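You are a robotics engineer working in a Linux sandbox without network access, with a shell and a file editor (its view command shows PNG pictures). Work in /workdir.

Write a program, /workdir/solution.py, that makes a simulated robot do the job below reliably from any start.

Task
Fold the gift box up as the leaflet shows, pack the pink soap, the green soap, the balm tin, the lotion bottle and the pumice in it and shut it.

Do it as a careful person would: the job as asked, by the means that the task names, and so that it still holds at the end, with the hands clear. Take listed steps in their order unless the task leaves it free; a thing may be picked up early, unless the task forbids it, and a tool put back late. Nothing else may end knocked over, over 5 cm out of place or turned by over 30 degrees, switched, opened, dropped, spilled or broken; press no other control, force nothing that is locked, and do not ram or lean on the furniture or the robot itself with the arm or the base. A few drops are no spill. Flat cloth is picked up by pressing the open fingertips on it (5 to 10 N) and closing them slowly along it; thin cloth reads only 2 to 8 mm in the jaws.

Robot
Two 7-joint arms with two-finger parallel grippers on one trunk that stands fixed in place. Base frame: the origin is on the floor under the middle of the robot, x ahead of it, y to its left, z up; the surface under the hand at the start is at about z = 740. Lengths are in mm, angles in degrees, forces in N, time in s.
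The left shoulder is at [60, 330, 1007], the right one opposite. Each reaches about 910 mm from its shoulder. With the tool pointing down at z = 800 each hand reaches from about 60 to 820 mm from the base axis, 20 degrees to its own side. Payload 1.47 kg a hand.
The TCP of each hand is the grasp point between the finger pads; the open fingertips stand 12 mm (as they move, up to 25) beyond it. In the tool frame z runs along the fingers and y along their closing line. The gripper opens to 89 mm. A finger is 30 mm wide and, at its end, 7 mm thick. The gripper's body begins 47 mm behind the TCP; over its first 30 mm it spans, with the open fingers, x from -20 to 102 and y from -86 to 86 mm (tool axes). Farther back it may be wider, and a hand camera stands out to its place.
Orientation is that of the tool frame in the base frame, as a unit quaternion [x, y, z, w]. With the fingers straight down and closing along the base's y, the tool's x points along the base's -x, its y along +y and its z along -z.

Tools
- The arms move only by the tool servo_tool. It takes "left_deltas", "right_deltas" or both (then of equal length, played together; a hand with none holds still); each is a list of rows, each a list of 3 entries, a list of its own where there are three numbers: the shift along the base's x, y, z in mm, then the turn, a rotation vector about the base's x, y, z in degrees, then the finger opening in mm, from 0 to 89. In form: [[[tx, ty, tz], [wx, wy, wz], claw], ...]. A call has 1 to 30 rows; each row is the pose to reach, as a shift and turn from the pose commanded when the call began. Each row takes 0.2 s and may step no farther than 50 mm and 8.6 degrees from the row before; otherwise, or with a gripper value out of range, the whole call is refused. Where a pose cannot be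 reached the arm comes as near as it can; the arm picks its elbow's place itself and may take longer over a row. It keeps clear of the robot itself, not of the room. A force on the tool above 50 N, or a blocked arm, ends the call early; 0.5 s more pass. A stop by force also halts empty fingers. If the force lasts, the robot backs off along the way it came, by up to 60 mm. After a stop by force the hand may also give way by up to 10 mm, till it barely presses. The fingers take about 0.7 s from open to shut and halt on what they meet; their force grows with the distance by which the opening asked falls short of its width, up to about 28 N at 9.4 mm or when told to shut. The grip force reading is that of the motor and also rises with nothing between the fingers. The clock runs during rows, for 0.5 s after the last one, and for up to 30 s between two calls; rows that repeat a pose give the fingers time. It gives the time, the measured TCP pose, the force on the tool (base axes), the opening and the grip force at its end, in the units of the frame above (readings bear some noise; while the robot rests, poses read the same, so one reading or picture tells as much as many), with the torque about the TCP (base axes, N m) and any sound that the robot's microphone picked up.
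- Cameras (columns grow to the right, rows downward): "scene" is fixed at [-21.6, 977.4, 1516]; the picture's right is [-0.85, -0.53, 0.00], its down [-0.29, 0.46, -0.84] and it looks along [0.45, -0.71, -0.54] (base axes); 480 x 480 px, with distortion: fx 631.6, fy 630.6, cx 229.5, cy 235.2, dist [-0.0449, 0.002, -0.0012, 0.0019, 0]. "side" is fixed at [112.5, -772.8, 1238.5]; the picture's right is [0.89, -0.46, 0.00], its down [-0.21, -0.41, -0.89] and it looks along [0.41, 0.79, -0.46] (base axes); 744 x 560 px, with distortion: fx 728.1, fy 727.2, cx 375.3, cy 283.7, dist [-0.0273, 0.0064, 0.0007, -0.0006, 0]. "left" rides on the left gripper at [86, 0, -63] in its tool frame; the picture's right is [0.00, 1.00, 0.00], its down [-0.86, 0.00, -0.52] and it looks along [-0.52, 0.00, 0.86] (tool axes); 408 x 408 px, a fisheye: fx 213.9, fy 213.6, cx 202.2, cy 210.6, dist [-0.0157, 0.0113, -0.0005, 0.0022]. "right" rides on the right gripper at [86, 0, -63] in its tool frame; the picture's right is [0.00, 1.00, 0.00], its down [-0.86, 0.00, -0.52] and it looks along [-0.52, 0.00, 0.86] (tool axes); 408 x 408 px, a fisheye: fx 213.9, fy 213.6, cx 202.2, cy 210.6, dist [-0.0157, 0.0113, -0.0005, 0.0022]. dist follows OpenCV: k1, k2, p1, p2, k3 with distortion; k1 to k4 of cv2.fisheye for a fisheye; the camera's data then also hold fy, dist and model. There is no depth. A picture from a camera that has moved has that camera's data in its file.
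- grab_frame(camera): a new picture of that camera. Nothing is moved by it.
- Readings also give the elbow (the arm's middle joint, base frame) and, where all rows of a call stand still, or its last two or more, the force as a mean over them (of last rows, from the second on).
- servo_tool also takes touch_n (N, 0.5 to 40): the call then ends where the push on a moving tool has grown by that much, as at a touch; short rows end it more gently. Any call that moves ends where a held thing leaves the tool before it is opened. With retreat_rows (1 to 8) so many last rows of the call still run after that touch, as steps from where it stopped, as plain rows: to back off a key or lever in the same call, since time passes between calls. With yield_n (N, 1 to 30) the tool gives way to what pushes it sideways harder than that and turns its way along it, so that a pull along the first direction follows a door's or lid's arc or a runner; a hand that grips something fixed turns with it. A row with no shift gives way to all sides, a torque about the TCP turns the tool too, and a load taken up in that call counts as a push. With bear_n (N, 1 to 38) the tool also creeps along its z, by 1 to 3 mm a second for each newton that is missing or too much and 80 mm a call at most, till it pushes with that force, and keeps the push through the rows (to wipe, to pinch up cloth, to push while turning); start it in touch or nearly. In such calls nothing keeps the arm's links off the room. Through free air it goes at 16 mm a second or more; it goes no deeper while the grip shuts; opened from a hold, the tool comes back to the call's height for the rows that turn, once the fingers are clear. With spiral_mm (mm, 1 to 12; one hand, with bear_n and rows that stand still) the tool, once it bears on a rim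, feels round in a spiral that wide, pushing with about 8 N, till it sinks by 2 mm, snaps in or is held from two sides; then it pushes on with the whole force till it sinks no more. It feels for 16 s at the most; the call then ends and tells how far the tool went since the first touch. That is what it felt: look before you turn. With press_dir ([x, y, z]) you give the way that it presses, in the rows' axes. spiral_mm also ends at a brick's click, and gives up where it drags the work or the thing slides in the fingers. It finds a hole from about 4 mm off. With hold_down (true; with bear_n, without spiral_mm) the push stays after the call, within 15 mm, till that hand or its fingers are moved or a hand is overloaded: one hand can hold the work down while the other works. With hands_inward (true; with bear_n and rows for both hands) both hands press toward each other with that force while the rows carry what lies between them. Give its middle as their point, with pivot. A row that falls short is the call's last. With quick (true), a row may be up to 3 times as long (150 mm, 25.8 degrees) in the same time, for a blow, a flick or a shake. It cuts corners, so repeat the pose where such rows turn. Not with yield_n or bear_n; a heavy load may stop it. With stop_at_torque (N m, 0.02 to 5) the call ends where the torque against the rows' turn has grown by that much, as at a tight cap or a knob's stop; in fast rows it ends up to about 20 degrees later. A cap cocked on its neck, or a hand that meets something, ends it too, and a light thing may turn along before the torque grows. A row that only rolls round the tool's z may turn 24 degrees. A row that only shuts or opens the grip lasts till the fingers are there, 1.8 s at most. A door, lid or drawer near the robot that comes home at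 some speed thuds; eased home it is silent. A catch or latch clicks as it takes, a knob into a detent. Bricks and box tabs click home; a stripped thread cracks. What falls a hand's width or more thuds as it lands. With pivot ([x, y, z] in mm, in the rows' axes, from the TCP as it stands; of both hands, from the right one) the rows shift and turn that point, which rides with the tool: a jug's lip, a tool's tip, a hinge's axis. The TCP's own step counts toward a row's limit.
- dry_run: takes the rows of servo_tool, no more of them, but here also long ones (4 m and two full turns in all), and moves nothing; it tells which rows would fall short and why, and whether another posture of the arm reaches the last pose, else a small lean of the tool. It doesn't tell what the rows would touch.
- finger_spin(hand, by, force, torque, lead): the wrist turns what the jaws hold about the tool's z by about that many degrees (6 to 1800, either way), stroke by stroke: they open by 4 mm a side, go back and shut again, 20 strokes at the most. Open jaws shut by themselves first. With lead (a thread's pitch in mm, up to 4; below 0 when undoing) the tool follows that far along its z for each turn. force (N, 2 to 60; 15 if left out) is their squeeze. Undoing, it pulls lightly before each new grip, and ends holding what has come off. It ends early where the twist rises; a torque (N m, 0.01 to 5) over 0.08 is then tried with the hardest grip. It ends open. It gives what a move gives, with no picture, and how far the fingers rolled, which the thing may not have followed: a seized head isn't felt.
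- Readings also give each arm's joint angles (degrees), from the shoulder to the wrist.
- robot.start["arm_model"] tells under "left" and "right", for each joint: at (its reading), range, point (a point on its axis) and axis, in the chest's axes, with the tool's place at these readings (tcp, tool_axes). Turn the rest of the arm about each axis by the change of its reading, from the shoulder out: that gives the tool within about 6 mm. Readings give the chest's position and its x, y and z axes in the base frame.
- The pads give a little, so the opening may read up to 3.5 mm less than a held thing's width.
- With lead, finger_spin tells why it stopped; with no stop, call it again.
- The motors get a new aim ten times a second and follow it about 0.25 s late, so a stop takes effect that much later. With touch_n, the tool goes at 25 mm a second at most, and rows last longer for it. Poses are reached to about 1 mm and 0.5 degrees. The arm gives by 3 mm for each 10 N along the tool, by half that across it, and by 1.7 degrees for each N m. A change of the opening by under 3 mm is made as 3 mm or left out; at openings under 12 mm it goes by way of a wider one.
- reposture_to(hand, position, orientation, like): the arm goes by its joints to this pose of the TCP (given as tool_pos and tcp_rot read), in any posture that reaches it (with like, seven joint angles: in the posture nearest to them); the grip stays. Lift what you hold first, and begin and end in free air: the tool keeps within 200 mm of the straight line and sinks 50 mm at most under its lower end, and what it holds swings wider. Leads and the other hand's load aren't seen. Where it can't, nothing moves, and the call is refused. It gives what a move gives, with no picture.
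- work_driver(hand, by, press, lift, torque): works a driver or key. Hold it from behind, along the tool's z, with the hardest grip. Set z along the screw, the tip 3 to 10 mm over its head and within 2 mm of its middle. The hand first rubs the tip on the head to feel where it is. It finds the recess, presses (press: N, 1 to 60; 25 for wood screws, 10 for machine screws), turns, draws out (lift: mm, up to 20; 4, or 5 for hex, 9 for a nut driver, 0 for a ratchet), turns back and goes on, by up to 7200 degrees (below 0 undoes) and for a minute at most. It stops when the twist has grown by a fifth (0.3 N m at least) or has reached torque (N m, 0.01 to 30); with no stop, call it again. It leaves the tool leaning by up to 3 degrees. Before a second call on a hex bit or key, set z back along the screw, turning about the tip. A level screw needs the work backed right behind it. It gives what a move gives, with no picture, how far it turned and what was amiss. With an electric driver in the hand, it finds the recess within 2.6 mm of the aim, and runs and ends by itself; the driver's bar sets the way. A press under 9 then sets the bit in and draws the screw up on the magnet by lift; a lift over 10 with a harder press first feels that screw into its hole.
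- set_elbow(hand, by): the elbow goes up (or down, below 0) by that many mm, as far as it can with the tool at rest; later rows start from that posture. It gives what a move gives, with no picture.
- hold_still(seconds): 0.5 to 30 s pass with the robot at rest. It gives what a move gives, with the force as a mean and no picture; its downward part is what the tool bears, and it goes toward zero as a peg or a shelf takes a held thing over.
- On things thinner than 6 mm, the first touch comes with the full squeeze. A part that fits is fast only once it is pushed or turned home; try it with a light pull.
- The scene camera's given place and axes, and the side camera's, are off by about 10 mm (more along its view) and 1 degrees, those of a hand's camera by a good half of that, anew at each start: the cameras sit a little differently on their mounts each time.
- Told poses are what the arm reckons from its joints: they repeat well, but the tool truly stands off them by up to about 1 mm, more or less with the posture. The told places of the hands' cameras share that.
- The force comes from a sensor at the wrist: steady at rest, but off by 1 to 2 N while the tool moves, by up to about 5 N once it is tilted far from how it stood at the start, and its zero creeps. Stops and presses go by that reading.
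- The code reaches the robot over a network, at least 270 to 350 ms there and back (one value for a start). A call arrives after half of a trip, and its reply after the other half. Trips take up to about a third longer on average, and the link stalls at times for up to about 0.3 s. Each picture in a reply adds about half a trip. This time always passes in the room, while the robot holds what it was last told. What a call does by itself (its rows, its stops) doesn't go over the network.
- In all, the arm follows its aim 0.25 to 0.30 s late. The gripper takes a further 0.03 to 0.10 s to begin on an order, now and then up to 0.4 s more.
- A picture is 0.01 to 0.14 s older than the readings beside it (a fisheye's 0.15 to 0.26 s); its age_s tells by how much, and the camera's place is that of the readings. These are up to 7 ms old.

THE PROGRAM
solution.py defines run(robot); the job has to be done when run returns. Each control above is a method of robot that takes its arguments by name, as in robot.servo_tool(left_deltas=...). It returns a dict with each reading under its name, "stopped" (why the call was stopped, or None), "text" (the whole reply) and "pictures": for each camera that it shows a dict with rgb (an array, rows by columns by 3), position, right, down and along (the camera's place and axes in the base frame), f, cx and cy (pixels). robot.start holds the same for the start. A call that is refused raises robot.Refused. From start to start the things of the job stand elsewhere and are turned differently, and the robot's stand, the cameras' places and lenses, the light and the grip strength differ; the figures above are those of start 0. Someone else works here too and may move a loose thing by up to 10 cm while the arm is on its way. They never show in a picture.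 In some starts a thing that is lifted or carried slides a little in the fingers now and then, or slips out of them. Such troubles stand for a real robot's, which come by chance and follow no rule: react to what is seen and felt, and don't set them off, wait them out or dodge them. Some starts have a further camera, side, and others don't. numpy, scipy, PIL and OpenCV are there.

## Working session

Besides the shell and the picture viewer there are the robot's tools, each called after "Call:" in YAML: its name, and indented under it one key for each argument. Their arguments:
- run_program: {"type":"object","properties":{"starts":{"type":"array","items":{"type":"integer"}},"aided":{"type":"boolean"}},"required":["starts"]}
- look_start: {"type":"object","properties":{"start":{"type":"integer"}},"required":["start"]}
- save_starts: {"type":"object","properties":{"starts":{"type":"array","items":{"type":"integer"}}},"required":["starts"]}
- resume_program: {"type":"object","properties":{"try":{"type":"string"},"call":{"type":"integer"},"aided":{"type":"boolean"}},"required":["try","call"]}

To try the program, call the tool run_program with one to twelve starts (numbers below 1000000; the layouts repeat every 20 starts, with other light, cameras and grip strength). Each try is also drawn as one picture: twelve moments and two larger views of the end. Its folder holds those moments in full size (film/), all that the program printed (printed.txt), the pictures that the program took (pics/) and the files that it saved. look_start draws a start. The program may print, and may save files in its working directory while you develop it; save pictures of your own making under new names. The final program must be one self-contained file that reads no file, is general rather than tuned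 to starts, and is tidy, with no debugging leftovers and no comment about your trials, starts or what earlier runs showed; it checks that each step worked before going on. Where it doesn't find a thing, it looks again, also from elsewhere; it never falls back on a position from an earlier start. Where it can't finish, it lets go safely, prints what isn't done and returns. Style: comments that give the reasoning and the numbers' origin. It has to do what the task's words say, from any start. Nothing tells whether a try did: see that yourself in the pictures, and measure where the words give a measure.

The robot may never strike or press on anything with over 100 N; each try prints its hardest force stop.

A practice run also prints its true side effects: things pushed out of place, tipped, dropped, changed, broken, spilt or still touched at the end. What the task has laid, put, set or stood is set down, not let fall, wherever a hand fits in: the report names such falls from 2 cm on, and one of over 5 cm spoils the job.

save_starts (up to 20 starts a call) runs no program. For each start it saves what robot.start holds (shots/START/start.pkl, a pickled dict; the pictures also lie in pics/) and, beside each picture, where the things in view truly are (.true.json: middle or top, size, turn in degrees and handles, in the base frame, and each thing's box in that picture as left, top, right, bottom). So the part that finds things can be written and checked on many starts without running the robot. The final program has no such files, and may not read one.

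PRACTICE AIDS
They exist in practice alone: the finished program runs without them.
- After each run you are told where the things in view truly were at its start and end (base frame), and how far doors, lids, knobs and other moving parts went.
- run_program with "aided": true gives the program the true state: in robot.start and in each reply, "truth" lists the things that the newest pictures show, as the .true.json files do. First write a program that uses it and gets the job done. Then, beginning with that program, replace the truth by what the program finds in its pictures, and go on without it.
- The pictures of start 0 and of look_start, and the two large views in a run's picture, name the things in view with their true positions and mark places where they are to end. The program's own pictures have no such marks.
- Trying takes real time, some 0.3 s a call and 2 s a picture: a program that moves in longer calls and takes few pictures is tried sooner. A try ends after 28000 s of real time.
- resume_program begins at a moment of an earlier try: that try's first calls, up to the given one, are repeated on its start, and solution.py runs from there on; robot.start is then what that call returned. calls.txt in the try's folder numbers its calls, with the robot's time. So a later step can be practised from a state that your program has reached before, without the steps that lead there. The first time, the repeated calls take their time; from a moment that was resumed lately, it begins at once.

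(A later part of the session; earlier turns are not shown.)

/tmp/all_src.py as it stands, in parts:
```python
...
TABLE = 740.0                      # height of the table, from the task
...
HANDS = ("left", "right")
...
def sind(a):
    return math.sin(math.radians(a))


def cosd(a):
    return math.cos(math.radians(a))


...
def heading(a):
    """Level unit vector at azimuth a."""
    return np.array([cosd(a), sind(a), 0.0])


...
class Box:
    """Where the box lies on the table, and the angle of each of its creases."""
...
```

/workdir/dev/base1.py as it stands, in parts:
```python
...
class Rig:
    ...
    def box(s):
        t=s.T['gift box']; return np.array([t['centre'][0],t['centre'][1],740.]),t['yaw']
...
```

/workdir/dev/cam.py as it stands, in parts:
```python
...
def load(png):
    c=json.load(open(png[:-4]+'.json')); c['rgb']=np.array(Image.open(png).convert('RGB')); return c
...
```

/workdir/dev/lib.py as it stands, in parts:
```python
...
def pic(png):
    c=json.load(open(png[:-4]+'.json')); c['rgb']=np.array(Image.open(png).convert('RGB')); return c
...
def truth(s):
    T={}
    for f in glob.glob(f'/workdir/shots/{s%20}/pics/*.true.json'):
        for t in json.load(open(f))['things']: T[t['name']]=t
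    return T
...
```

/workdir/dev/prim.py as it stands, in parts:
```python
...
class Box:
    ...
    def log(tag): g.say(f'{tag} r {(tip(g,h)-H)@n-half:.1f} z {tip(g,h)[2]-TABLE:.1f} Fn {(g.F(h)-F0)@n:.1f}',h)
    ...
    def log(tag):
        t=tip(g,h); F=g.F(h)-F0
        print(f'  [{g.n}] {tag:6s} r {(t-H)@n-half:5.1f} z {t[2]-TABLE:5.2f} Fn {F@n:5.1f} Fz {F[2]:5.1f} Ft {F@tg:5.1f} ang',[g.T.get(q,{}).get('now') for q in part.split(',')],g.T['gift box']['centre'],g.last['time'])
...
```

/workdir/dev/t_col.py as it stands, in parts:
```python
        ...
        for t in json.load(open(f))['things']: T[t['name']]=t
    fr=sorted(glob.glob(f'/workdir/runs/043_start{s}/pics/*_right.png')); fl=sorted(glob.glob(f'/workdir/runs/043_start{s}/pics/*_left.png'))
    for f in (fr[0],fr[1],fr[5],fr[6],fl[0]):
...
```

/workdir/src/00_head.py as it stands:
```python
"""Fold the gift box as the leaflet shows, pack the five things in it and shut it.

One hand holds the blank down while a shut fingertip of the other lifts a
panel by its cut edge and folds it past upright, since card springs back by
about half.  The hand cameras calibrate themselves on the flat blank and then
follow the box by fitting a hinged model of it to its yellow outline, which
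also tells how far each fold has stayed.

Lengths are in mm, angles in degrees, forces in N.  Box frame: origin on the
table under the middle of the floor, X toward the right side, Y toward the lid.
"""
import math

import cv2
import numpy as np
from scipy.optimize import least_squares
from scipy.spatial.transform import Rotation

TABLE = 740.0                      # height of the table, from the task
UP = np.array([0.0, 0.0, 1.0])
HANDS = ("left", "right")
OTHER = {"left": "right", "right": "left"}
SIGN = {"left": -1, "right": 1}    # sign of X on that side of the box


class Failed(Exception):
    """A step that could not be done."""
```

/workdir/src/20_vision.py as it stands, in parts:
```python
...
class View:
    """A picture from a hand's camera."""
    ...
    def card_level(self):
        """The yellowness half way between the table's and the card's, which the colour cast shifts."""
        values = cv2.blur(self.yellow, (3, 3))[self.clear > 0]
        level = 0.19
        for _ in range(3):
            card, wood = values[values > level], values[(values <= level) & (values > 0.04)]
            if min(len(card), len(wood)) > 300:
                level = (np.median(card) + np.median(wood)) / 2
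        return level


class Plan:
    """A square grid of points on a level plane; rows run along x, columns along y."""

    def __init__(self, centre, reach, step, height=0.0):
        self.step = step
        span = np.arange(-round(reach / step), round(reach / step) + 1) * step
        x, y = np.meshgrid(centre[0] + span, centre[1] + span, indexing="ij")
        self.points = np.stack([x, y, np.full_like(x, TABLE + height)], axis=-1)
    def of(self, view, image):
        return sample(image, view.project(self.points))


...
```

View /workdir/m.png

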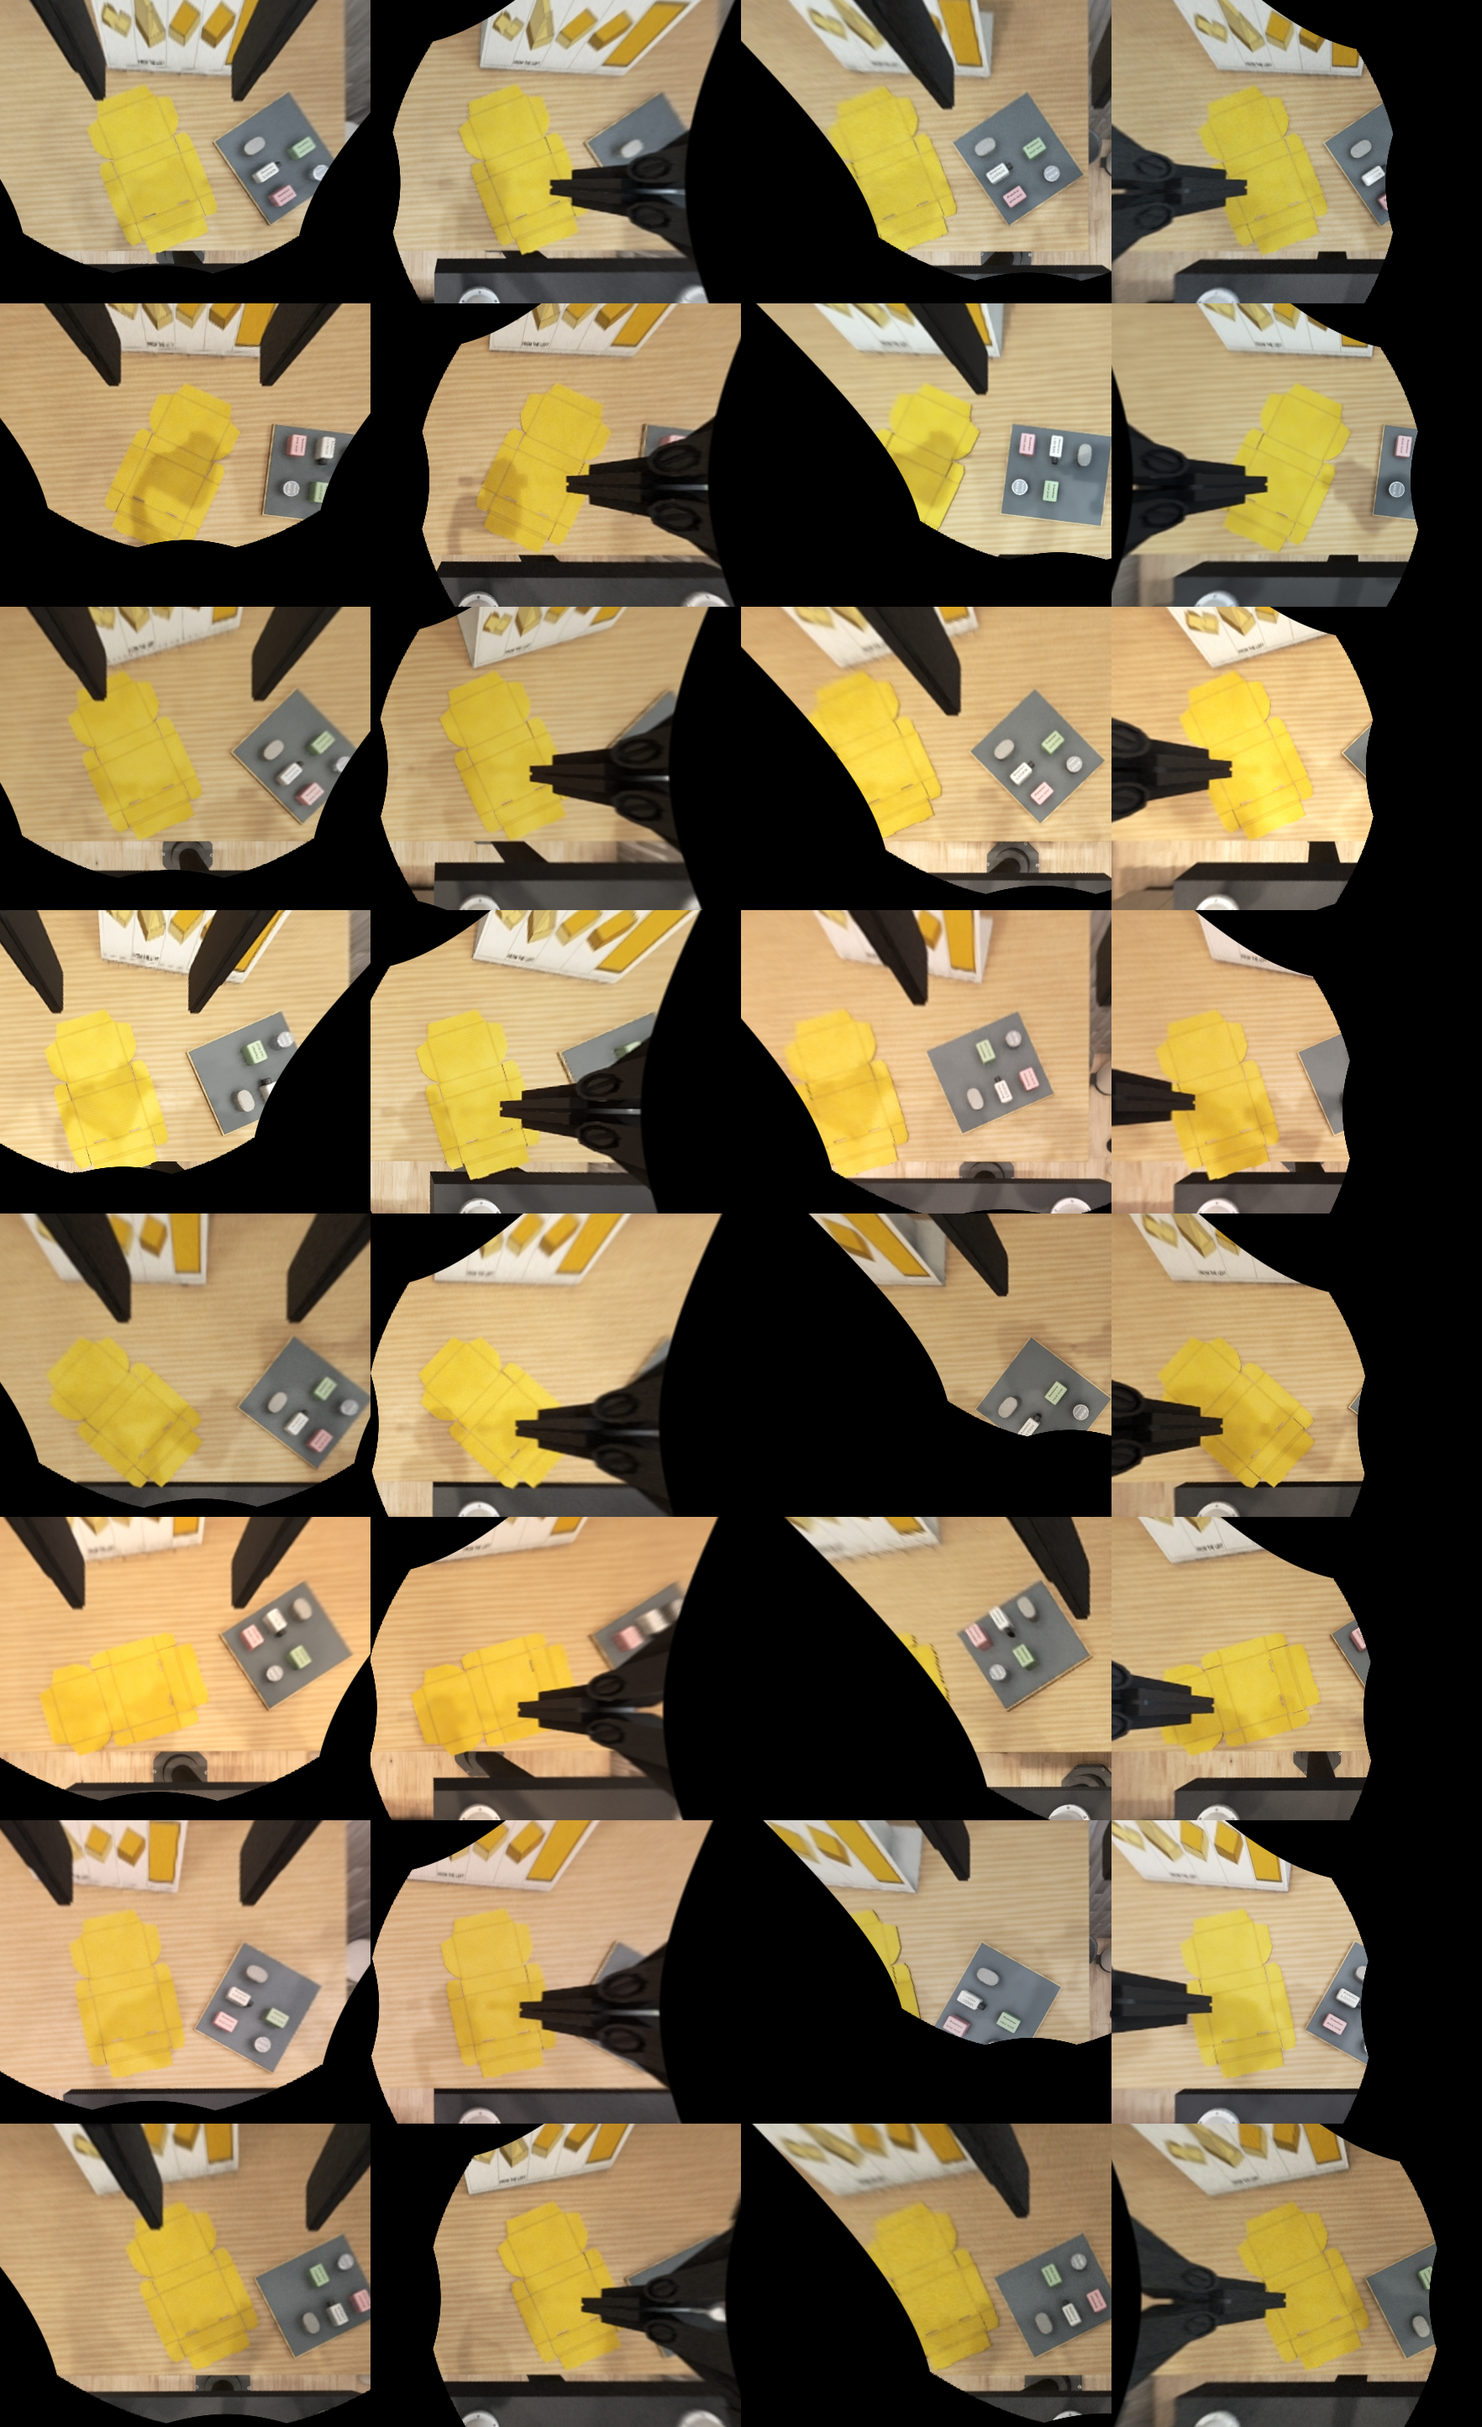

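```bash
cd /workdir; python3 - <<'E'
s=open('dev/t_col.py').read()
s=s.replace("    fr=sorted","    T['gift box fittings board']={'centre':np.mean([T[n]['centre'] for n in ('green soap','lotion bottle','pumice','balm tin')],0)}\n    fr=sorted",1)
open('dev/t_col.py','w').write(s)
E
rm m.png; python3 dev/t_col.py
```

```text
wood abs 40 mean [0.15 0.28 5.16] sd [0.03 0.04 0.11] min [0.09 0.21 4.89] max [0.22 0.36 5.34]
card 34 mean [0.   0.72 0.07] sd [0.03 0.09 0.07] min [-0.03  0.53 -0.1 ] max [0.11 1.   0.23]
pink soap 37 mean [ 0.02 -0.27  0.06] sd [0.03 0.02 0.06] min [-0.04 -0.3  -0.12] max [ 0.07 -0.22  0.14]
green soap 35 mean [-0.22 -0.11  0.12] sd [0.03 0.02 0.05] min [-0.29 -0.15  0.03] max [-0.18 -0.04  0.23]
balm tin 37 mean [-0.15 -0.28  0.07] sd [0.02 0.02 0.05] min [-0.2  -0.31 -0.07] max [-0.12 -0.23  0.17]
lotion bottle 39 mean [-0.14 -0.25  0.21] sd [0.02 0.03 0.07] min [-0.18 -0.31  0.13] max [-0.11 -0.2   0.53]
pumice 39 mean [-0.12 -0.23 -0.  ] sd [0.02 0.02 0.09] min [-0.17 -0.28 -0.24] max [-0.07 -0.18  0.12]
gift box fittings board 39 mean [-0.18 -0.28 -0.42] sd [0.03 0.02 0.06] min [-0.23 -0.29 -0.6 ] max [-0.14 -0.23 -0.33]
```

View /workdir/m.png

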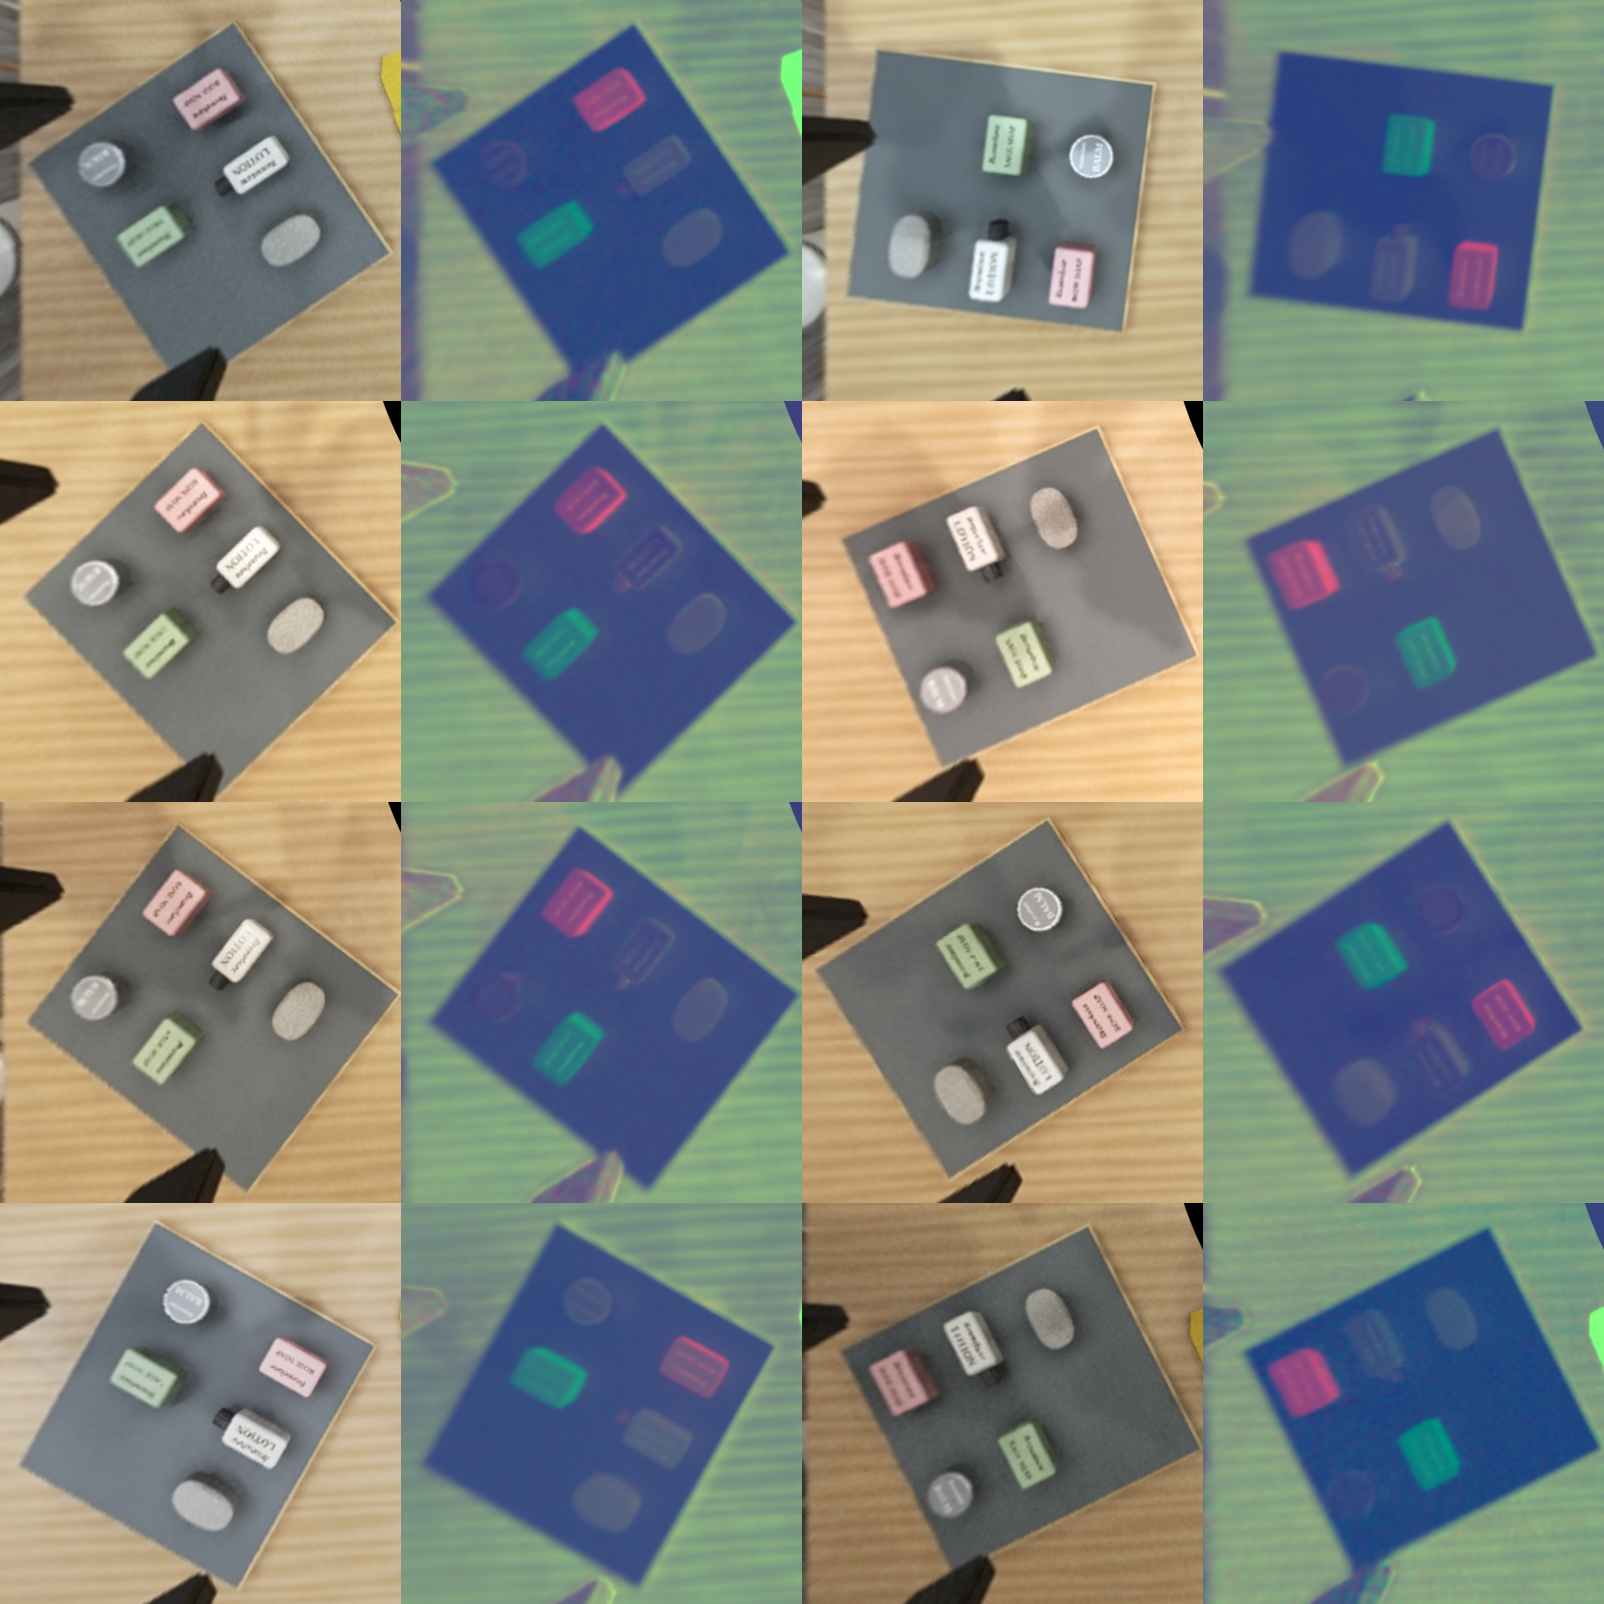

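```bash
cd /workdir; python3 - <<'E'
s=open('src/20_vision.py').read()
s=s.replace('''        return level

''','''        return level

    def tones(self):
        """Redness, yellowness and brightness as logarithms against the table's wood: free of cast and exposure."""
        red, green, blue = np.log(cv2.blur(self.rgb, (3, 3)) + 5).transpose(2, 0, 1)
        tones = np.dstack([red - green, green - blue, green])
        wood = (self.clear > 0) & (self.yellow > 0.055) & (self.yellow < self.card_level())
        return tones - np.median(tones[wood], axis=0) if wood.sum() > 300 else tones - np.float32([0.15, 0.28, 5.16])

''',1)
open('src/20_vision.py','w').write(s)
E
cat > src/25_room.py <<'E'
# ---------------------------------------------------------------- seeing the table and the things

def disc(cells):
    return cv2.getStructuringElement(cv2.MORPH_ELLIPSE, (cells, cells))


def woody(tones):
    """Wood or card.  All else on the table is at least 0.11 less yellow than wood, or far greener."""
    return (tones[..., 1] + 0.7 * np.minimum(tones[..., 0], 0) > -0.14)


class Room:
    """What is around the box: the table's front edge, the low board with the things, the tall leaflet."""

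    def __init__(self, views, box):
        self.plan = plan = Plan((480, 100), 620, 3.0)
        x, y = plan.points[:, 0, 0], plan.points[0, :, 1]
        seen = wood = white = 0
        steps = []
        for view in views:
            tones, clear = plan.of(view, view.tones()), plan.of(view, view.clear) > 0.99
            seen = seen + clear
            wood = wood + (clear & woody(tones))
            white = white + (clear & ~woody(tones) & (tones[..., 2] > -0.1))
            # The robot stands square to the table, so its edge is a step of colour all along one row.
            step = np.linalg.norm((np.roll(tones, 1, axis=0) - np.roll(tones, -1, axis=0)) * [2, 2, 1], axis=2)
            usable = (plan.of(view, view.inside.astype(np.float32)) > 0.99) & (abs(y - box.centre[1]) < 350)
            step = np.ma.masked_array(step, ~usable | (usable.sum(axis=1) < 100)[:, None])
            steps.append(np.ma.median(step, axis=1))
        steps = np.ma.median(np.ma.array(steps), axis=0).filled(np.inf)
        grain = np.percentile(steps[(x > box.centre[0] - 60) & (x < box.centre[0] + 200)], 90)
        self.steps,self.grain=steps,grain
        self.edge = x[(x < box.centre[0] - 60) & (steps > 2 * grain)].max()

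        free = ((2 * wood >= seen) & (seen > 0)).astype(np.uint8)
        free[x < self.edge + 10] = 1                      # the blank may hang over the edge
        free = cv2.morphologyEx(free, cv2.MORPH_CLOSE, disc(3))
        free = cv2.morphologyEx(free, cv2.MORPH_OPEN, disc(9))
        sheet = cv2.morphologyEx((2 * white > seen).astype(np.uint8), cv2.MORPH_CLOSE, disc(5))
        sheet[x < box.centre[0] + 150] = 0
        _, labels, stats, _ = cv2.connectedComponentsWithStats(sheet)
        large = stats[labels, cv2.CC_STAT_AREA] * plan.step ** 2 > 6000     # more than any of the things
        tall = np.maximum.accumulate(sheet * large, axis=0).astype(np.uint8)
        self.low, self.tall = self.distances(free * (1 - tall)), self.distances(1 - tall)

    def distances(self, free):
        """How far each cell is from what is not free; below 0 inside of that."""
        inner, outer = (cv2.distanceTransform(mask, cv2.DIST_L2, 5) for mask in (1 - free, free))
        return np.minimum(outer - inner, 200) * self.plan.step

    def look_up(self, field, points):
        cells = np.round((points[..., :2] - self.plan.points[0, 0, :2]) / self.plan.step).astype(int)
        cells = np.clip(cells, 0, len(field) - 1)
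        return field[cells[..., 0], cells[..., 1]]

    def clearance(self, points):
        """From the things on their board, which reach 30 mm up, and the leaflet, which leans back by 28 degrees."""
        height = points[..., 2] - TABLE
        low = np.hypot(np.maximum(self.look_up(self.low, points), 0), np.maximum(height - 30, 0))
        return np.minimum(low, self.look_up(self.tall, points) * cosd(28) + height * sind(28))


# Length and width of each thing's top (the lotion's without its cap), measured in rectified pictures.
THINGS = {"lotion bottle": (58, 32), "balm tin": (44, 44), "pink soap": (56, 38), "green soap": (56, 38),
          "pumice": (61, 38)}
THING_HEIGHT, BOARD_HEIGHT = 20.0, 9.0


def find_things(view, centre, reach, base=BOARD_HEIGHT):
    """What lies within `reach` of `centre`, `base` above the table: dicts of name, misfit, place, yaw and size."""
    plan = Plan(centre, reach + 50, 1.0, base + THING_HEIGHT - 2)
    tones, clear = plan.of(view, view.tones()), plan.of(view, view.clear) > 0.5
    # The tops are at least 0.35 brighter than the board beside them, even in shadow.  Wood and card are
    # given the board's brightness, so that a thing which has come to lie on them stands out as well.
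    bright = np.where(woody(tones) | ~clear, np.float32(-0.5), np.maximum(tones[..., 2], -0.75))
    raised = cv2.morphologyEx(bright, cv2.MORPH_TOPHAT, np.ones((55, 55))) > 0.25
    pink = (tones[..., 0] > -0.06) & (tones[..., 1] < -0.17)
    green = tones[..., 1] - tones[..., 0] > 0.02
    found = []
    for colour, mask in (("pink soap", pink), ("green soap", green), (None, ~pink & ~green)):
        mask = cv2.morphologyEx((mask & raised & ~woody(tones) & clear).astype(np.uint8), cv2.MORPH_OPEN, disc(3))
        outlines = cv2.findContours(mask, cv2.RETR_EXTERNAL, cv2.CHAIN_APPROX_NONE)[0]
        cv2.drawContours(mask, outlines, -1, 1, cv2.FILLED)           # fills the lettering
        mask = cv2.morphologyEx(mask, cv2.MORPH_OPEN, disc(13))       # clears the board's pale rim
        for outline in cv2.findContours(mask, cv2.RETR_EXTERNAL, cv2.CHAIN_APPROX_NONE)[0]:
            (column, row), (across, along), angle = cv2.minAreaRect(outline)
            size = np.array([max(along, across), min(along, across)]) + 1
            yaw = -angle if along > across else 90 - angle
            place = plan.points[0, 0] + [row, column, 0]
            names = [colour] if colour else ["lotion bottle", "balm tin", "pumice"]
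            # The bottle's top fills 0.95 of its rectangle, the pumice's 0.85.
            fill = cv2.contourArea(outline) / max(across * along, 1)
            misfit = [np.linalg.norm(size - THINGS[name]) + 60 * abs(fill - FILL[name]) for name in names]
            if min(misfit) < 30 and np.linalg.norm(place[:2] - centre[:2]) < reach:
                found.append({"name": names[np.argmin(misfit)], "misfit": min(misfit), "place": place,
                              "yaw": yaw, "size": size, "fill": fill})
    return sorted(found, key=lambda thing: thing["misfit"])
FILL={"lotion bottle": .95, "balm tin": .79, "pink soap": .95, "green soap": .95,"pumice": .85}


E
cat > dev/t_room.py <<'E'
exec(open('/workdir/dev/lib.py').read())
import pickle
cal=pickle.load(open('/workdir/dev/cal.pkl','rb')); ims=[]; rooms={}
for s in cal:
    V=[View(h,pic(f),cal[s][h]) for h in HANDS for f in sorted(glob.glob(f'/workdir/runs/043_start{s}/pics/*_{h}.png'))[:5]]
    t0=time.time(); r=Room(V,Box(*cal[s]['box'])); x=r.plan.points[:,0,0]; k=np.argmin(abs(x-r.edge))
    print(s,r.edge,'grain',r.grain.round(3),r.steps[k-4:k+4]/r.grain,'max inside',(r.steps[k+3:k+100].max()/r.grain).round(2),round(time.time()-t0,1))
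    im=r.plan.of(V[0],V[0].rgb).astype(np.uint8); im[r.low<0]=im[r.low<0]//2+np.uint8([0,0,120]); im[r.tall<0]=im[r.tall<0]//2+np.uint8([120,0,0]); im[k]=0
    ims.append(im[::-1,::-1]); T=truth(s)
    fr=sorted(glob.glob(f'/workdir/runs/043_start{s}/pics/*_right.png'))
    for i in (0,1,5,6):
        v=View('right',pic(fr[i]),cal[s]['right']); F=find_things(v,np.array([480,-200]),330); o=[]
        for t in F:
            q=T[t['name']]; o.append(f"{t['name'][:3]} {t['misfit']:.0f} e{np.linalg.norm(t['place'][:2]-q['centre'][:2]):.0f} a{(t['yaw']-q['yaw']+90)%180-90:.0f} {t['size'][0]:.0f}x{t['size'][1]:.0f} {t['fill']:.2f}")
        if i>=5 or len(F)!=5: print('    ',i,' | '.join(o))
sheet(ims,4)
E
python3 dev/t_room.py
```

```text
1 234.0 grain 0.059 [0.88 1.5  3.2  3.25 2.04 1.26 1.15 0.98] max inside 1.15 0.8
     1 pum 3 e1 a-1 62x39 0.82 | bal 5 e3 a-79 48x46 0.80 | pin 6 e1 a-0 59x40 0.91 | gre 9 e1 a-0 60x42 0.89 | pum 9 e84 a-1 67x44 0.86 | bal 28 e264 a56 34x22 0.73 | bal 29 e214 a-86 33x19 0.81
     5 bal 2 e2 a-34 46x44 0.79 | pum 2 e2 a2 61x39 0.83 | pin 6 e1 a0 60x40 0.92 | gre 7 e1 a-0 61x40 0.93 | pum 7 e81 a-0 65x36 0.90
     6 pum 2 e2 a-0 62x38 0.82 | pum 6 e79 a-0 65x40 0.87 | bal 6 e1 a-34 50x44 0.80 | pin 7 e0 a-0 59x41 0.90 | bal 27 e101 a-71 35x20 0.77
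2 231.0 grain 0.061 [0.58 0.95 2.22 3.29 2.51 1.3  1.11 0.97] max inside 1.21 0.6
     1 pum 2 e1 a-0 62x38 0.83 | bal 4 e0 a52 46x46 0.81 | pin 4 e1 a-0 58x40 0.92 | pum 5 e79 a-0 62x39 0.90 | gre 5 e1 a-0 58x41 0.93 | pum 24 e433 a-81 62x19 0.77
     5 bal 2 e1 a-83 44x43 0.80 | gre 4 e1 a-1 58x40 0.93 | pum 5 e82 a-0 63x38 0.89 | pin 5 e1 a-1 58x41 0.92 | pum 8 e1 a7 59x39 0.76
     6 pin 3 e1 a-1 58x38 0.92 | gre 6 e1 a-0 57x41 0.91 | pum 6 e81 a-0 62x35 0.90 | pum 7 e5 a-2 54x37 0.84 | bal 8 e4 a52 45x38 0.82 | bal 22 e110 a7 32x30 0.73 | pum 22 e135 a-46 67x53 0.75
4 282.0 grain 0.059 [0.43 1.05 2.23 2.95 2.4  1.11 1.16 1.05] max inside 1.24 0.7
     0 pum 1 e1 a1 61x38 0.84 | bal 1 e1 a-44 44x43 0.80 | pin 4 e0 a1 58x41 0.96 | gre 7 e1 a1 59x42 0.92 | pum 8 e83 a1 63x41 0.92 | pum 17 e320 a-44 72x35 0.76 | bal 17 e252 a46 37x32 0.74
     1 bal 1 e1 a-89 45x44 0.79 | pum 1 e2 a1 61x37 0.84 | gre 3 e1 a1 58x41 0.96 | pin 4 e1 a1 58x41 0.95 | pum 5 e83 a1 62x41 0.88 | pum 19 e319 a-53 52x31 0.71
     5 pum 1 e0 a1 61x38 0.85 | pin 3 e1 a1 58x39 0.94 | gre 3 e1 a1 58x40 0.95 | bal 4 e1 a-44 48x44 0.79 | lot 7 e9 a1 63x36 0.94 | lot 9 e215 a48 54x35 0.88 | bal 15 e305 a46 54x48 0.72
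     6 pum 1 e1 a1 61x37 0.85 | pin 6 e0 a-3 59x38 0.91 | bal 9 e4 a-89 50x48 0.77
5 228.0 grain 0.066 [0.57 0.57 0.88 1.41 2.07 1.56 0.96 0.87] max inside 1.18 0.6
     0 bal 3 e2 a-24 45x42 0.79 | pum 3 e2 a3 61x39 0.82 | pin 5 e1 a0 58x41 0.93 | gre 5 e3 a-0 57x40 0.91 | pum 6 e82 a1 64x38 0.89 | pum 15 e374 a34 57x36 0.67 | pum 19 e381 a-29 47x26 0.84 | bal 20 e379 a-28 32x29 0.80 | bal 22 e365 a35 43x33 0.61
     1 pum 3 e1 a3 60x37 0.83 | bal 4 e2 a21 43x41 0.81 | pin 6 e2 a-1 57x42 0.91 | pum 8 e83 a-0 65x43 0.88 | gre 9 e2 a3 60x41 0.87 | bal 25 e410 a-24 28x26 0.78
     5 bal 2 e1 a-24 43x43 0.81 | pum 3 e1 a-3 62x38 0.82 | pum 4 e79 a-1 60x40 0.89 | gre 4 e2 a-0 57x40 0.92 | pin 5 e1 a0 58x40 0.92 | pum 18 e343 a-24 62x49 0.74 | pum 26 e339 a58 83x34 0.79
     6 gre 2 e0 a-0 57x39 0.93 | pum 3 e2 a3 60x38 0.81 | bal 6 e1 a60 46x40 0.80 | pin 7 e2 a-0 59x42 0.92
9 183.0 grain 0.064 [ 8.95 12.84 11.71  6.18  2.99  1.16  0.99  0.7 ] max inside 1.13 0.6
     5 bal 3 e0 a-52 46x43 0.79 | pum 3 e3 a4 61x39 0.82 | pin 4 e2 a-1 59x40 0.93 | gre 6 e2 a1 59x40 0.92 | pum 7 e80 a1 62x36 0.92 | bal 27 e167 a-27 42x18 0.77
     6 pum 2 e2 a-2 62x38 0.83 | pum 5 e80 a-1 64x39 0.89 | bal 5 e1 a-44 49x44 0.80 | pin 6 e1 a-1 59x40 0.91 | bal 29 e200 a38 29x21 0.77
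12 279.0 grain 0.062 [0.34 0.42 0.85 2.26 2.59 1.92 1.17 1.03] max inside 1.24 0.6
     5 bal 1 e1 a57 45x44 0.79 | pum 4 e1 a8 60x39 0.81 | pum 5 e84 a1 61x42 0.87 | gre 6 e2 a1 58x40 0.91 | pin 6 e1 a-1 57x42 0.91 | bal 25 e79 a57 45x24 0.71 | pum 28 e228 a-33 81x41 0.73
     6 pum 2 e1 a-1 60x38 0.82 | bal 4 e2 a-33 47x42 0.79 | pin 5 e1 a0 57x40 0.90 | pum 5 e80 a-1 65x36 0.87 | bal 24 e97 a-78 39x26 0.69
13 183.0 grain 0.058 [ 7.8  14.97 19.11 12.67  3.92  1.65  0.92  0.83] max inside 1.25 0.6
     0 pum 4 e2 a-2 63x39 0.82 | gre 6 e0 a1 58x42 0.92 | pum 6 e80 a0 64x39 0.90 | pin 9 e1 a1 61x39 0.90 | pin 23 e496 a-14 48x33 0.73 | pum 28 e363 a17 66x35 0.48
     5 bal 2 e2 a-15 45x45 0.80 | pum 3 e2 a2 62x39 0.82 | gre 5 e1 a2 58x40 0.90 | pin 6 e1 a1 58x41 0.92
     6 pum 3 e2 a3 62x39 0.82 | bal 7 e3 a-46 50x45 0.80 | pin 9 e2 a-1 59x43 0.89 | bal 24 e167 a-45 47x27 0.69 | bal 28 e173 a-15 32x19 0.79 | pum 28 e89 a1 66x59 0.76
16 231.0 grain 0.057 [0.84 0.98 1.86 2.66 2.13 1.33 1.11 1.1 ] max inside 1.29 0.7
     1 bal 2 e2 a18 46x44 0.78 | pum 2 e2 a-0 63x38 0.84 | pin 4 e1 a-0 58x41 0.94 | pum 4 e80 a-0 62x38 0.90 | gre 6 e1 a1 60x41 0.93 | bal 29 e234 a87 46x22 0.67
     5 pum 2 e1 a-0 62x39 0.85 | bal 3 e2 a-27 43x43 0.81 | pin 6 e2 a1 58x42 0.92 | gre 7 e2 a-0 60x42 0.92 | pum 7 e78 a-0 61x43 0.90 | bal 26 e260 a-43 28x26 0.76
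     6 pum 1 e1 a3 61x38 0.84 | bal 2 e3 a-72 45x42 0.79 | gre 3 e2 a-0 57x40 0.94 | pum 4 e78 a-0 62x39 0.89 | pin 4 e2 a-0 57x41 0.93
```

```bash
cd /workdir; python3 - <<'E'
s=open('src/25_room.py').read()
i=s.index("            # The robot stands square"); j=s.index("        free = ((2")
s=s[:i]+'''            # The robot stands square to the table, so its edge is a step of colour all along one row.  The
            # floor may be wood too; steps are therefore weighed against those that the grain makes.
            step = np.roll(tones, 1, axis=0) - np.roll(tones, -1, axis=0)
            grain = step[clear & woody(tones) & (tones[..., 1] < 0.15) & (x > box.centre[0] - 60)[:, None]]
            grain = grain[np.linalg.norm(grain, axis=1) < 0.2]
            if len(grain) > 500:
                step = np.linalg.norm(step @ np.linalg.cholesky(np.linalg.inv(np.cov(grain.T))), axis=2)
                usable = (plan.of(view, view.inside.astype(np.float32)) > 0.99) & (abs(y - box.centre[1]) < 350)
                usable &= (usable.sum(axis=1) > 100)[:, None]
                steps.append(np.ma.median(np.ma.masked_array(step, ~usable), axis=1))
        steps = np.ma.median(np.ma.array(steps), axis=0).filled(np.inf)
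        grain = np.percentile(steps[(x > box.centre[0] - 60) & (x < box.centre[0] + 200)], 90)
        self.steps,self.grain=steps,grain
        self.edge = x[(x < box.centre[0] - 60) & (steps > 1.7 * grain)].max()

'''+s[j:]
i=s.index("# Length and width of each")
s=s[:i]+'''# Each thing's top as it shows in rectified pictures: length, width and the share of that rectangle that
# it fills.  The lotion's cap is black and not part of it.
LOOKS = {"lotion bottle": (62, 37, 0.90), "balm tin": (45, 44, 0.79), "pink soap": (58, 40, 0.92),
         "green soap": (58, 40, 0.92), "pumice": (61, 38, 0.83)}
THING_HEIGHT, BOARD_HEIGHT = 20.0, 9.0


def find_things(view, centre, reach, base=BOARD_HEIGHT):
    """The things within `reach` of `centre` that lie `base` above the table, the surest first."""
    plan = Plan(centre, reach + 50, 1.0, base + THING_HEIGHT - 2)
    tones = plan.of(view, view.tones())
    black = tones[..., 2] < -1.0
    ground = woody(tones) | black | (plan.of(view, view.inside.astype(np.float32)) < 0.5)
    # The tops are at least 0.35 brighter than the board beside them, even in shadow.  Wood and card are
    # given the board's brightness, so that a thing which has come to lie on them stands out as well.
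    bright = np.where(ground, np.float32(-0.5), np.maximum(tones[..., 2], -0.75))
    raised = (cv2.morphologyEx(bright, cv2.MORPH_TOPHAT, np.ones((55, 55))) > 0.25) & ~ground
    pink = (tones[..., 0] > -0.06) & (tones[..., 1] < -0.17)
    green = tones[..., 1] - tones[..., 0] > 0.02
    found = []
    for names, mask in ((["pink soap"], pink), (["green soap"], green),
                        (["lotion bottle", "balm tin", "pumice"], ~pink & ~green)):
        mask = cv2.morphologyEx((mask & raised).astype(np.uint8), cv2.MORPH_OPEN, disc(3))
        outlines = cv2.findContours(mask, cv2.RETR_EXTERNAL, cv2.CHAIN_APPROX_NONE)[0]
        cv2.drawContours(mask, outlines, -1, 1, cv2.FILLED)           # fills the lettering
        mask = cv2.morphologyEx(mask, cv2.MORPH_OPEN, disc(13))       # clears the board's pale rim
        for outline in cv2.findContours(mask, cv2.RETR_EXTERNAL, cv2.CHAIN_APPROX_NONE)[0]:
            (column, row), (across, along), angle = cv2.minAreaRect(outline)
            length, width = max(along, across) + 1, min(along, across) + 1
            yaw = -angle if along > across else 90 - angle
            fill = cv2.contourArea(outline) / max(across * along, 1)
            ends = [np.array([row, column]) + end * (length / 2 + 7) * heading(yaw)[:2] for end in (-1, 1)]
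            cap = max(cv2.getRectSubPix(np.float32(black & ~woody(tones) | (tones[..., 2] < -1.2)), (9, 9),
                                        (float(c), float(r))).mean() for r, c in ends) > 0.4
            misfit = {name: np.linalg.norm(np.subtract((length, width, fill), LOOKS[name]) * [1, 1, 70])
                      + 6 * (cap != (name == "lotion bottle")) for name in names}
            name = min(misfit, key=misfit.get)
            place = plan.points[0, 0] + [row, column, 0]
            if misfit[name] < 25 and np.linalg.norm(place[:2] - centre[:2]) < reach:
                found.append(Thing(name, misfit[name], place, yaw))
    return sorted(found, key=lambda thing: thing.misfit)


'''
s=s.replace("THING_HEIGHT, BOARD_HEIGHT = 20.0, 9.0\n","THING_HEIGHT, BOARD_HEIGHT = 20.0, 9.0\nThing = namedtuple(\"Thing\", \"name misfit place yaw\")\n")
open('src/25_room.py','w').write(s)
s=open('src/00_head.py').read().replace("import math\n","import math\nfrom collections import namedtuple\n")
open('src/00_head.py','w').write(s)
s=open('dev/t_room.py').read()
i=s.index("            q=T["); j=s.index("        if i>=5")
s=s[:i]+"""            q=T[t.name]; o.append(f"{t.name[:3]} {t.misfit:.0f} e{np.linalg.norm(t.place[:2]-q['centre'][:2]):.0f} a{(t.yaw-q['yaw']+90)%180-90:.0f}")\n"""+s[j:]
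s=s.replace("if i>=5 or len(F)!=5:","if i<6:")
open('dev/t_room.py','w').write(s)
E
python3 dev/t_room.py
```

```text
1 234.0 grain 1.677 [0.88 1.44 2.56 2.43 1.83 1.03 0.92 0.81] max inside 1.11 0.7
     0 bal 0 e2 a56 | pum 1 e2 a-0 | pin 2 e1 a1 | gre 3 e2 a1 | pum 6 e84 a-0
     1 pum 1 e1 a1 | pin 1 e1 a-0 | gre 3 e1 a-0 | bal 4 e3 a-79 | pum 9 e84 a-1
     5 pum 1 e2 a2 | pin 2 e1 a0 | gre 3 e1 a-0 | bal 7 e2 a-34 | pum 7 e81 a-0
2 231.0 grain 1.744 [0.63 1.11 2.29 3.54 2.8  1.38 1.02 0.83] max inside 1.09 0.7
     0 pum 1 e1 a7 | gre 1 e1 a-0 | bal 1 e1 a52 | pin 2 e1 a-1 | pum 6 e81 a-0
     1 pin 0 e1 a-0 | pum 1 e1 a-0 | gre 2 e1 a-0 | bal 2 e0 a52 | pum 5 e79 a-0 | pum 15 e434 a-83
     5 pin 1 e1 a-1 | gre 1 e1 a-1 | lot 1 e8 a-0 | bal 2 e1 a-83 | pum 5 e1 a7
4 282.0 grain 1.724 [0.51 1.04 2.14 2.95 2.39 1.28 1.   0.84] max inside 1.13 0.7
     0 pum 1 e1 a1 | bal 2 e1 a-44 | gre 2 e1 a1 | pin 3 e0 a1 | pum 7 e83 a1 | pum 13 e320 a-44 | bal 15 e252 a46
     1 bal 0 e1 a-89 | pum 1 e2 a1 | pin 2 e1 a1 | gre 3 e1 a1 | pum 6 e83 a1 | pum 11 e319 a-44
     5 pum 2 e0 a1 | pin 2 e1 a1 | gre 2 e1 a1 | bal 3 e1 a-44 | lot 7 e216 a48 | pum 8 e82 a1 | lot 19 e218 a46
5 231.0 grain 1.676 [0.74 0.93 1.55 2.15 2.01 1.12 0.87 0.9 ] max inside 1.12 0.7
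     0 pin 1 e1 a0 | gre 1 e3 a-0 | pum 1 e2 a3 | bal 2 e2 a-24 | pum 5 e82 a1 | pum 12 e374 a34 | bal 17 e365 a35 | bal 18 e426 a-29 | bal 20 e379 a-28
     1 pum 2 e1 a3 | pin 2 e2 a-1 | bal 3 e2 a21 | gre 4 e2 a3 | pum 7 e83 a-0 | bal 25 e410 a-24
     5 pin 0 e1 a0 | gre 1 e2 a-0 | pum 1 e1 a-3 | bal 2 e1 a-24 | pum 5 e79 a-1 | pum 13 e343 a-24 | pum 22 e339 a58
9 183.0 grain 1.931 [ 9.65 19.81 16.13  9.84  4.04  1.15  0.91  0.67] max inside 1.11 0.7
     0 bal 1 e1 a83 | gre 1 e2 a0 | pum 2 e2 a-7 | pum 6 e82 a-0 | bal 14 e154 a28
     1 pum 1 e1 a-5 | bal 1 e0 a-7 | gre 1 e0 a-0 | pin 2 e1 a1 | pum 5 e82 a1
     5 gre 1 e2 a1 | pin 1 e2 a-1 | pum 1 e3 a4 | bal 1 e0 a-52 | pum 8 e80 a1
12 282.0 grain 1.722 [0.56 0.89 2.28 2.63 2.34 1.43 0.99 0.94] max inside 1.37 0.7
     0 bal 1 e2 a57 | pin 3 e5 a1 | gre 6 e1 a0 | pum 6 e2 a-2 | lot 7 e7 a3
     1 bal 2 e2 a12 | pum 2 e2 a1 | gre 2 e1 a0 | lot 6 e10 a0 | pin 18 e12 a89
     5 bal 0 e1 a57 | gre 1 e2 a1 | pin 2 e1 a-1 | pum 2 e1 a8 | pum 5 e84 a1 | bal 21 e79 a57 | pum 22 e228 a-33
13 186.0 grain 1.81 [22.02 28.67 16.65  4.43  1.97  0.94  0.61  0.53] max inside 1.12 0.7
     0 gre 2 e0 a1 | pum 2 e2 a-2 | pin 4 e1 a1 | pum 6 e80 a0 | pin 18 e496 a-14 | pum 25 e363 a17
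     1 bal 2 e1 a30 | gre 4 e2 a1 | pum 7 e2 a-1 | pin 8 e2 a-2 | lot 10 e10 a3
     5 bal 1 e2 a-15 | gre 1 e1 a2 | pum 1 e2 a2 | pin 1 e1 a1
16 231.0 grain 1.716 [0.9  0.99 1.84 2.48 2.22 1.35 1.09 1.07] max inside 1.23 0.7
     0 pum 1 e2 a-0 | bal 1 e2 a-27 | pin 2 e2 a1 | gre 5 e1 a0 | pum 8 e81 a-0
     1 bal 1 e2 a18 | pin 2 e1 a-0 | pum 2 e2 a-0 | gre 3 e1 a1 | pum 6 e80 a-0 | bal 24 e234 a87
     5 pin 2 e2 a1 | pum 2 e1 a-0 | gre 3 e2 a-0 | bal 3 e2 a-27 | pum 7 e78 a-0 | bal 25 e260 a-43
```

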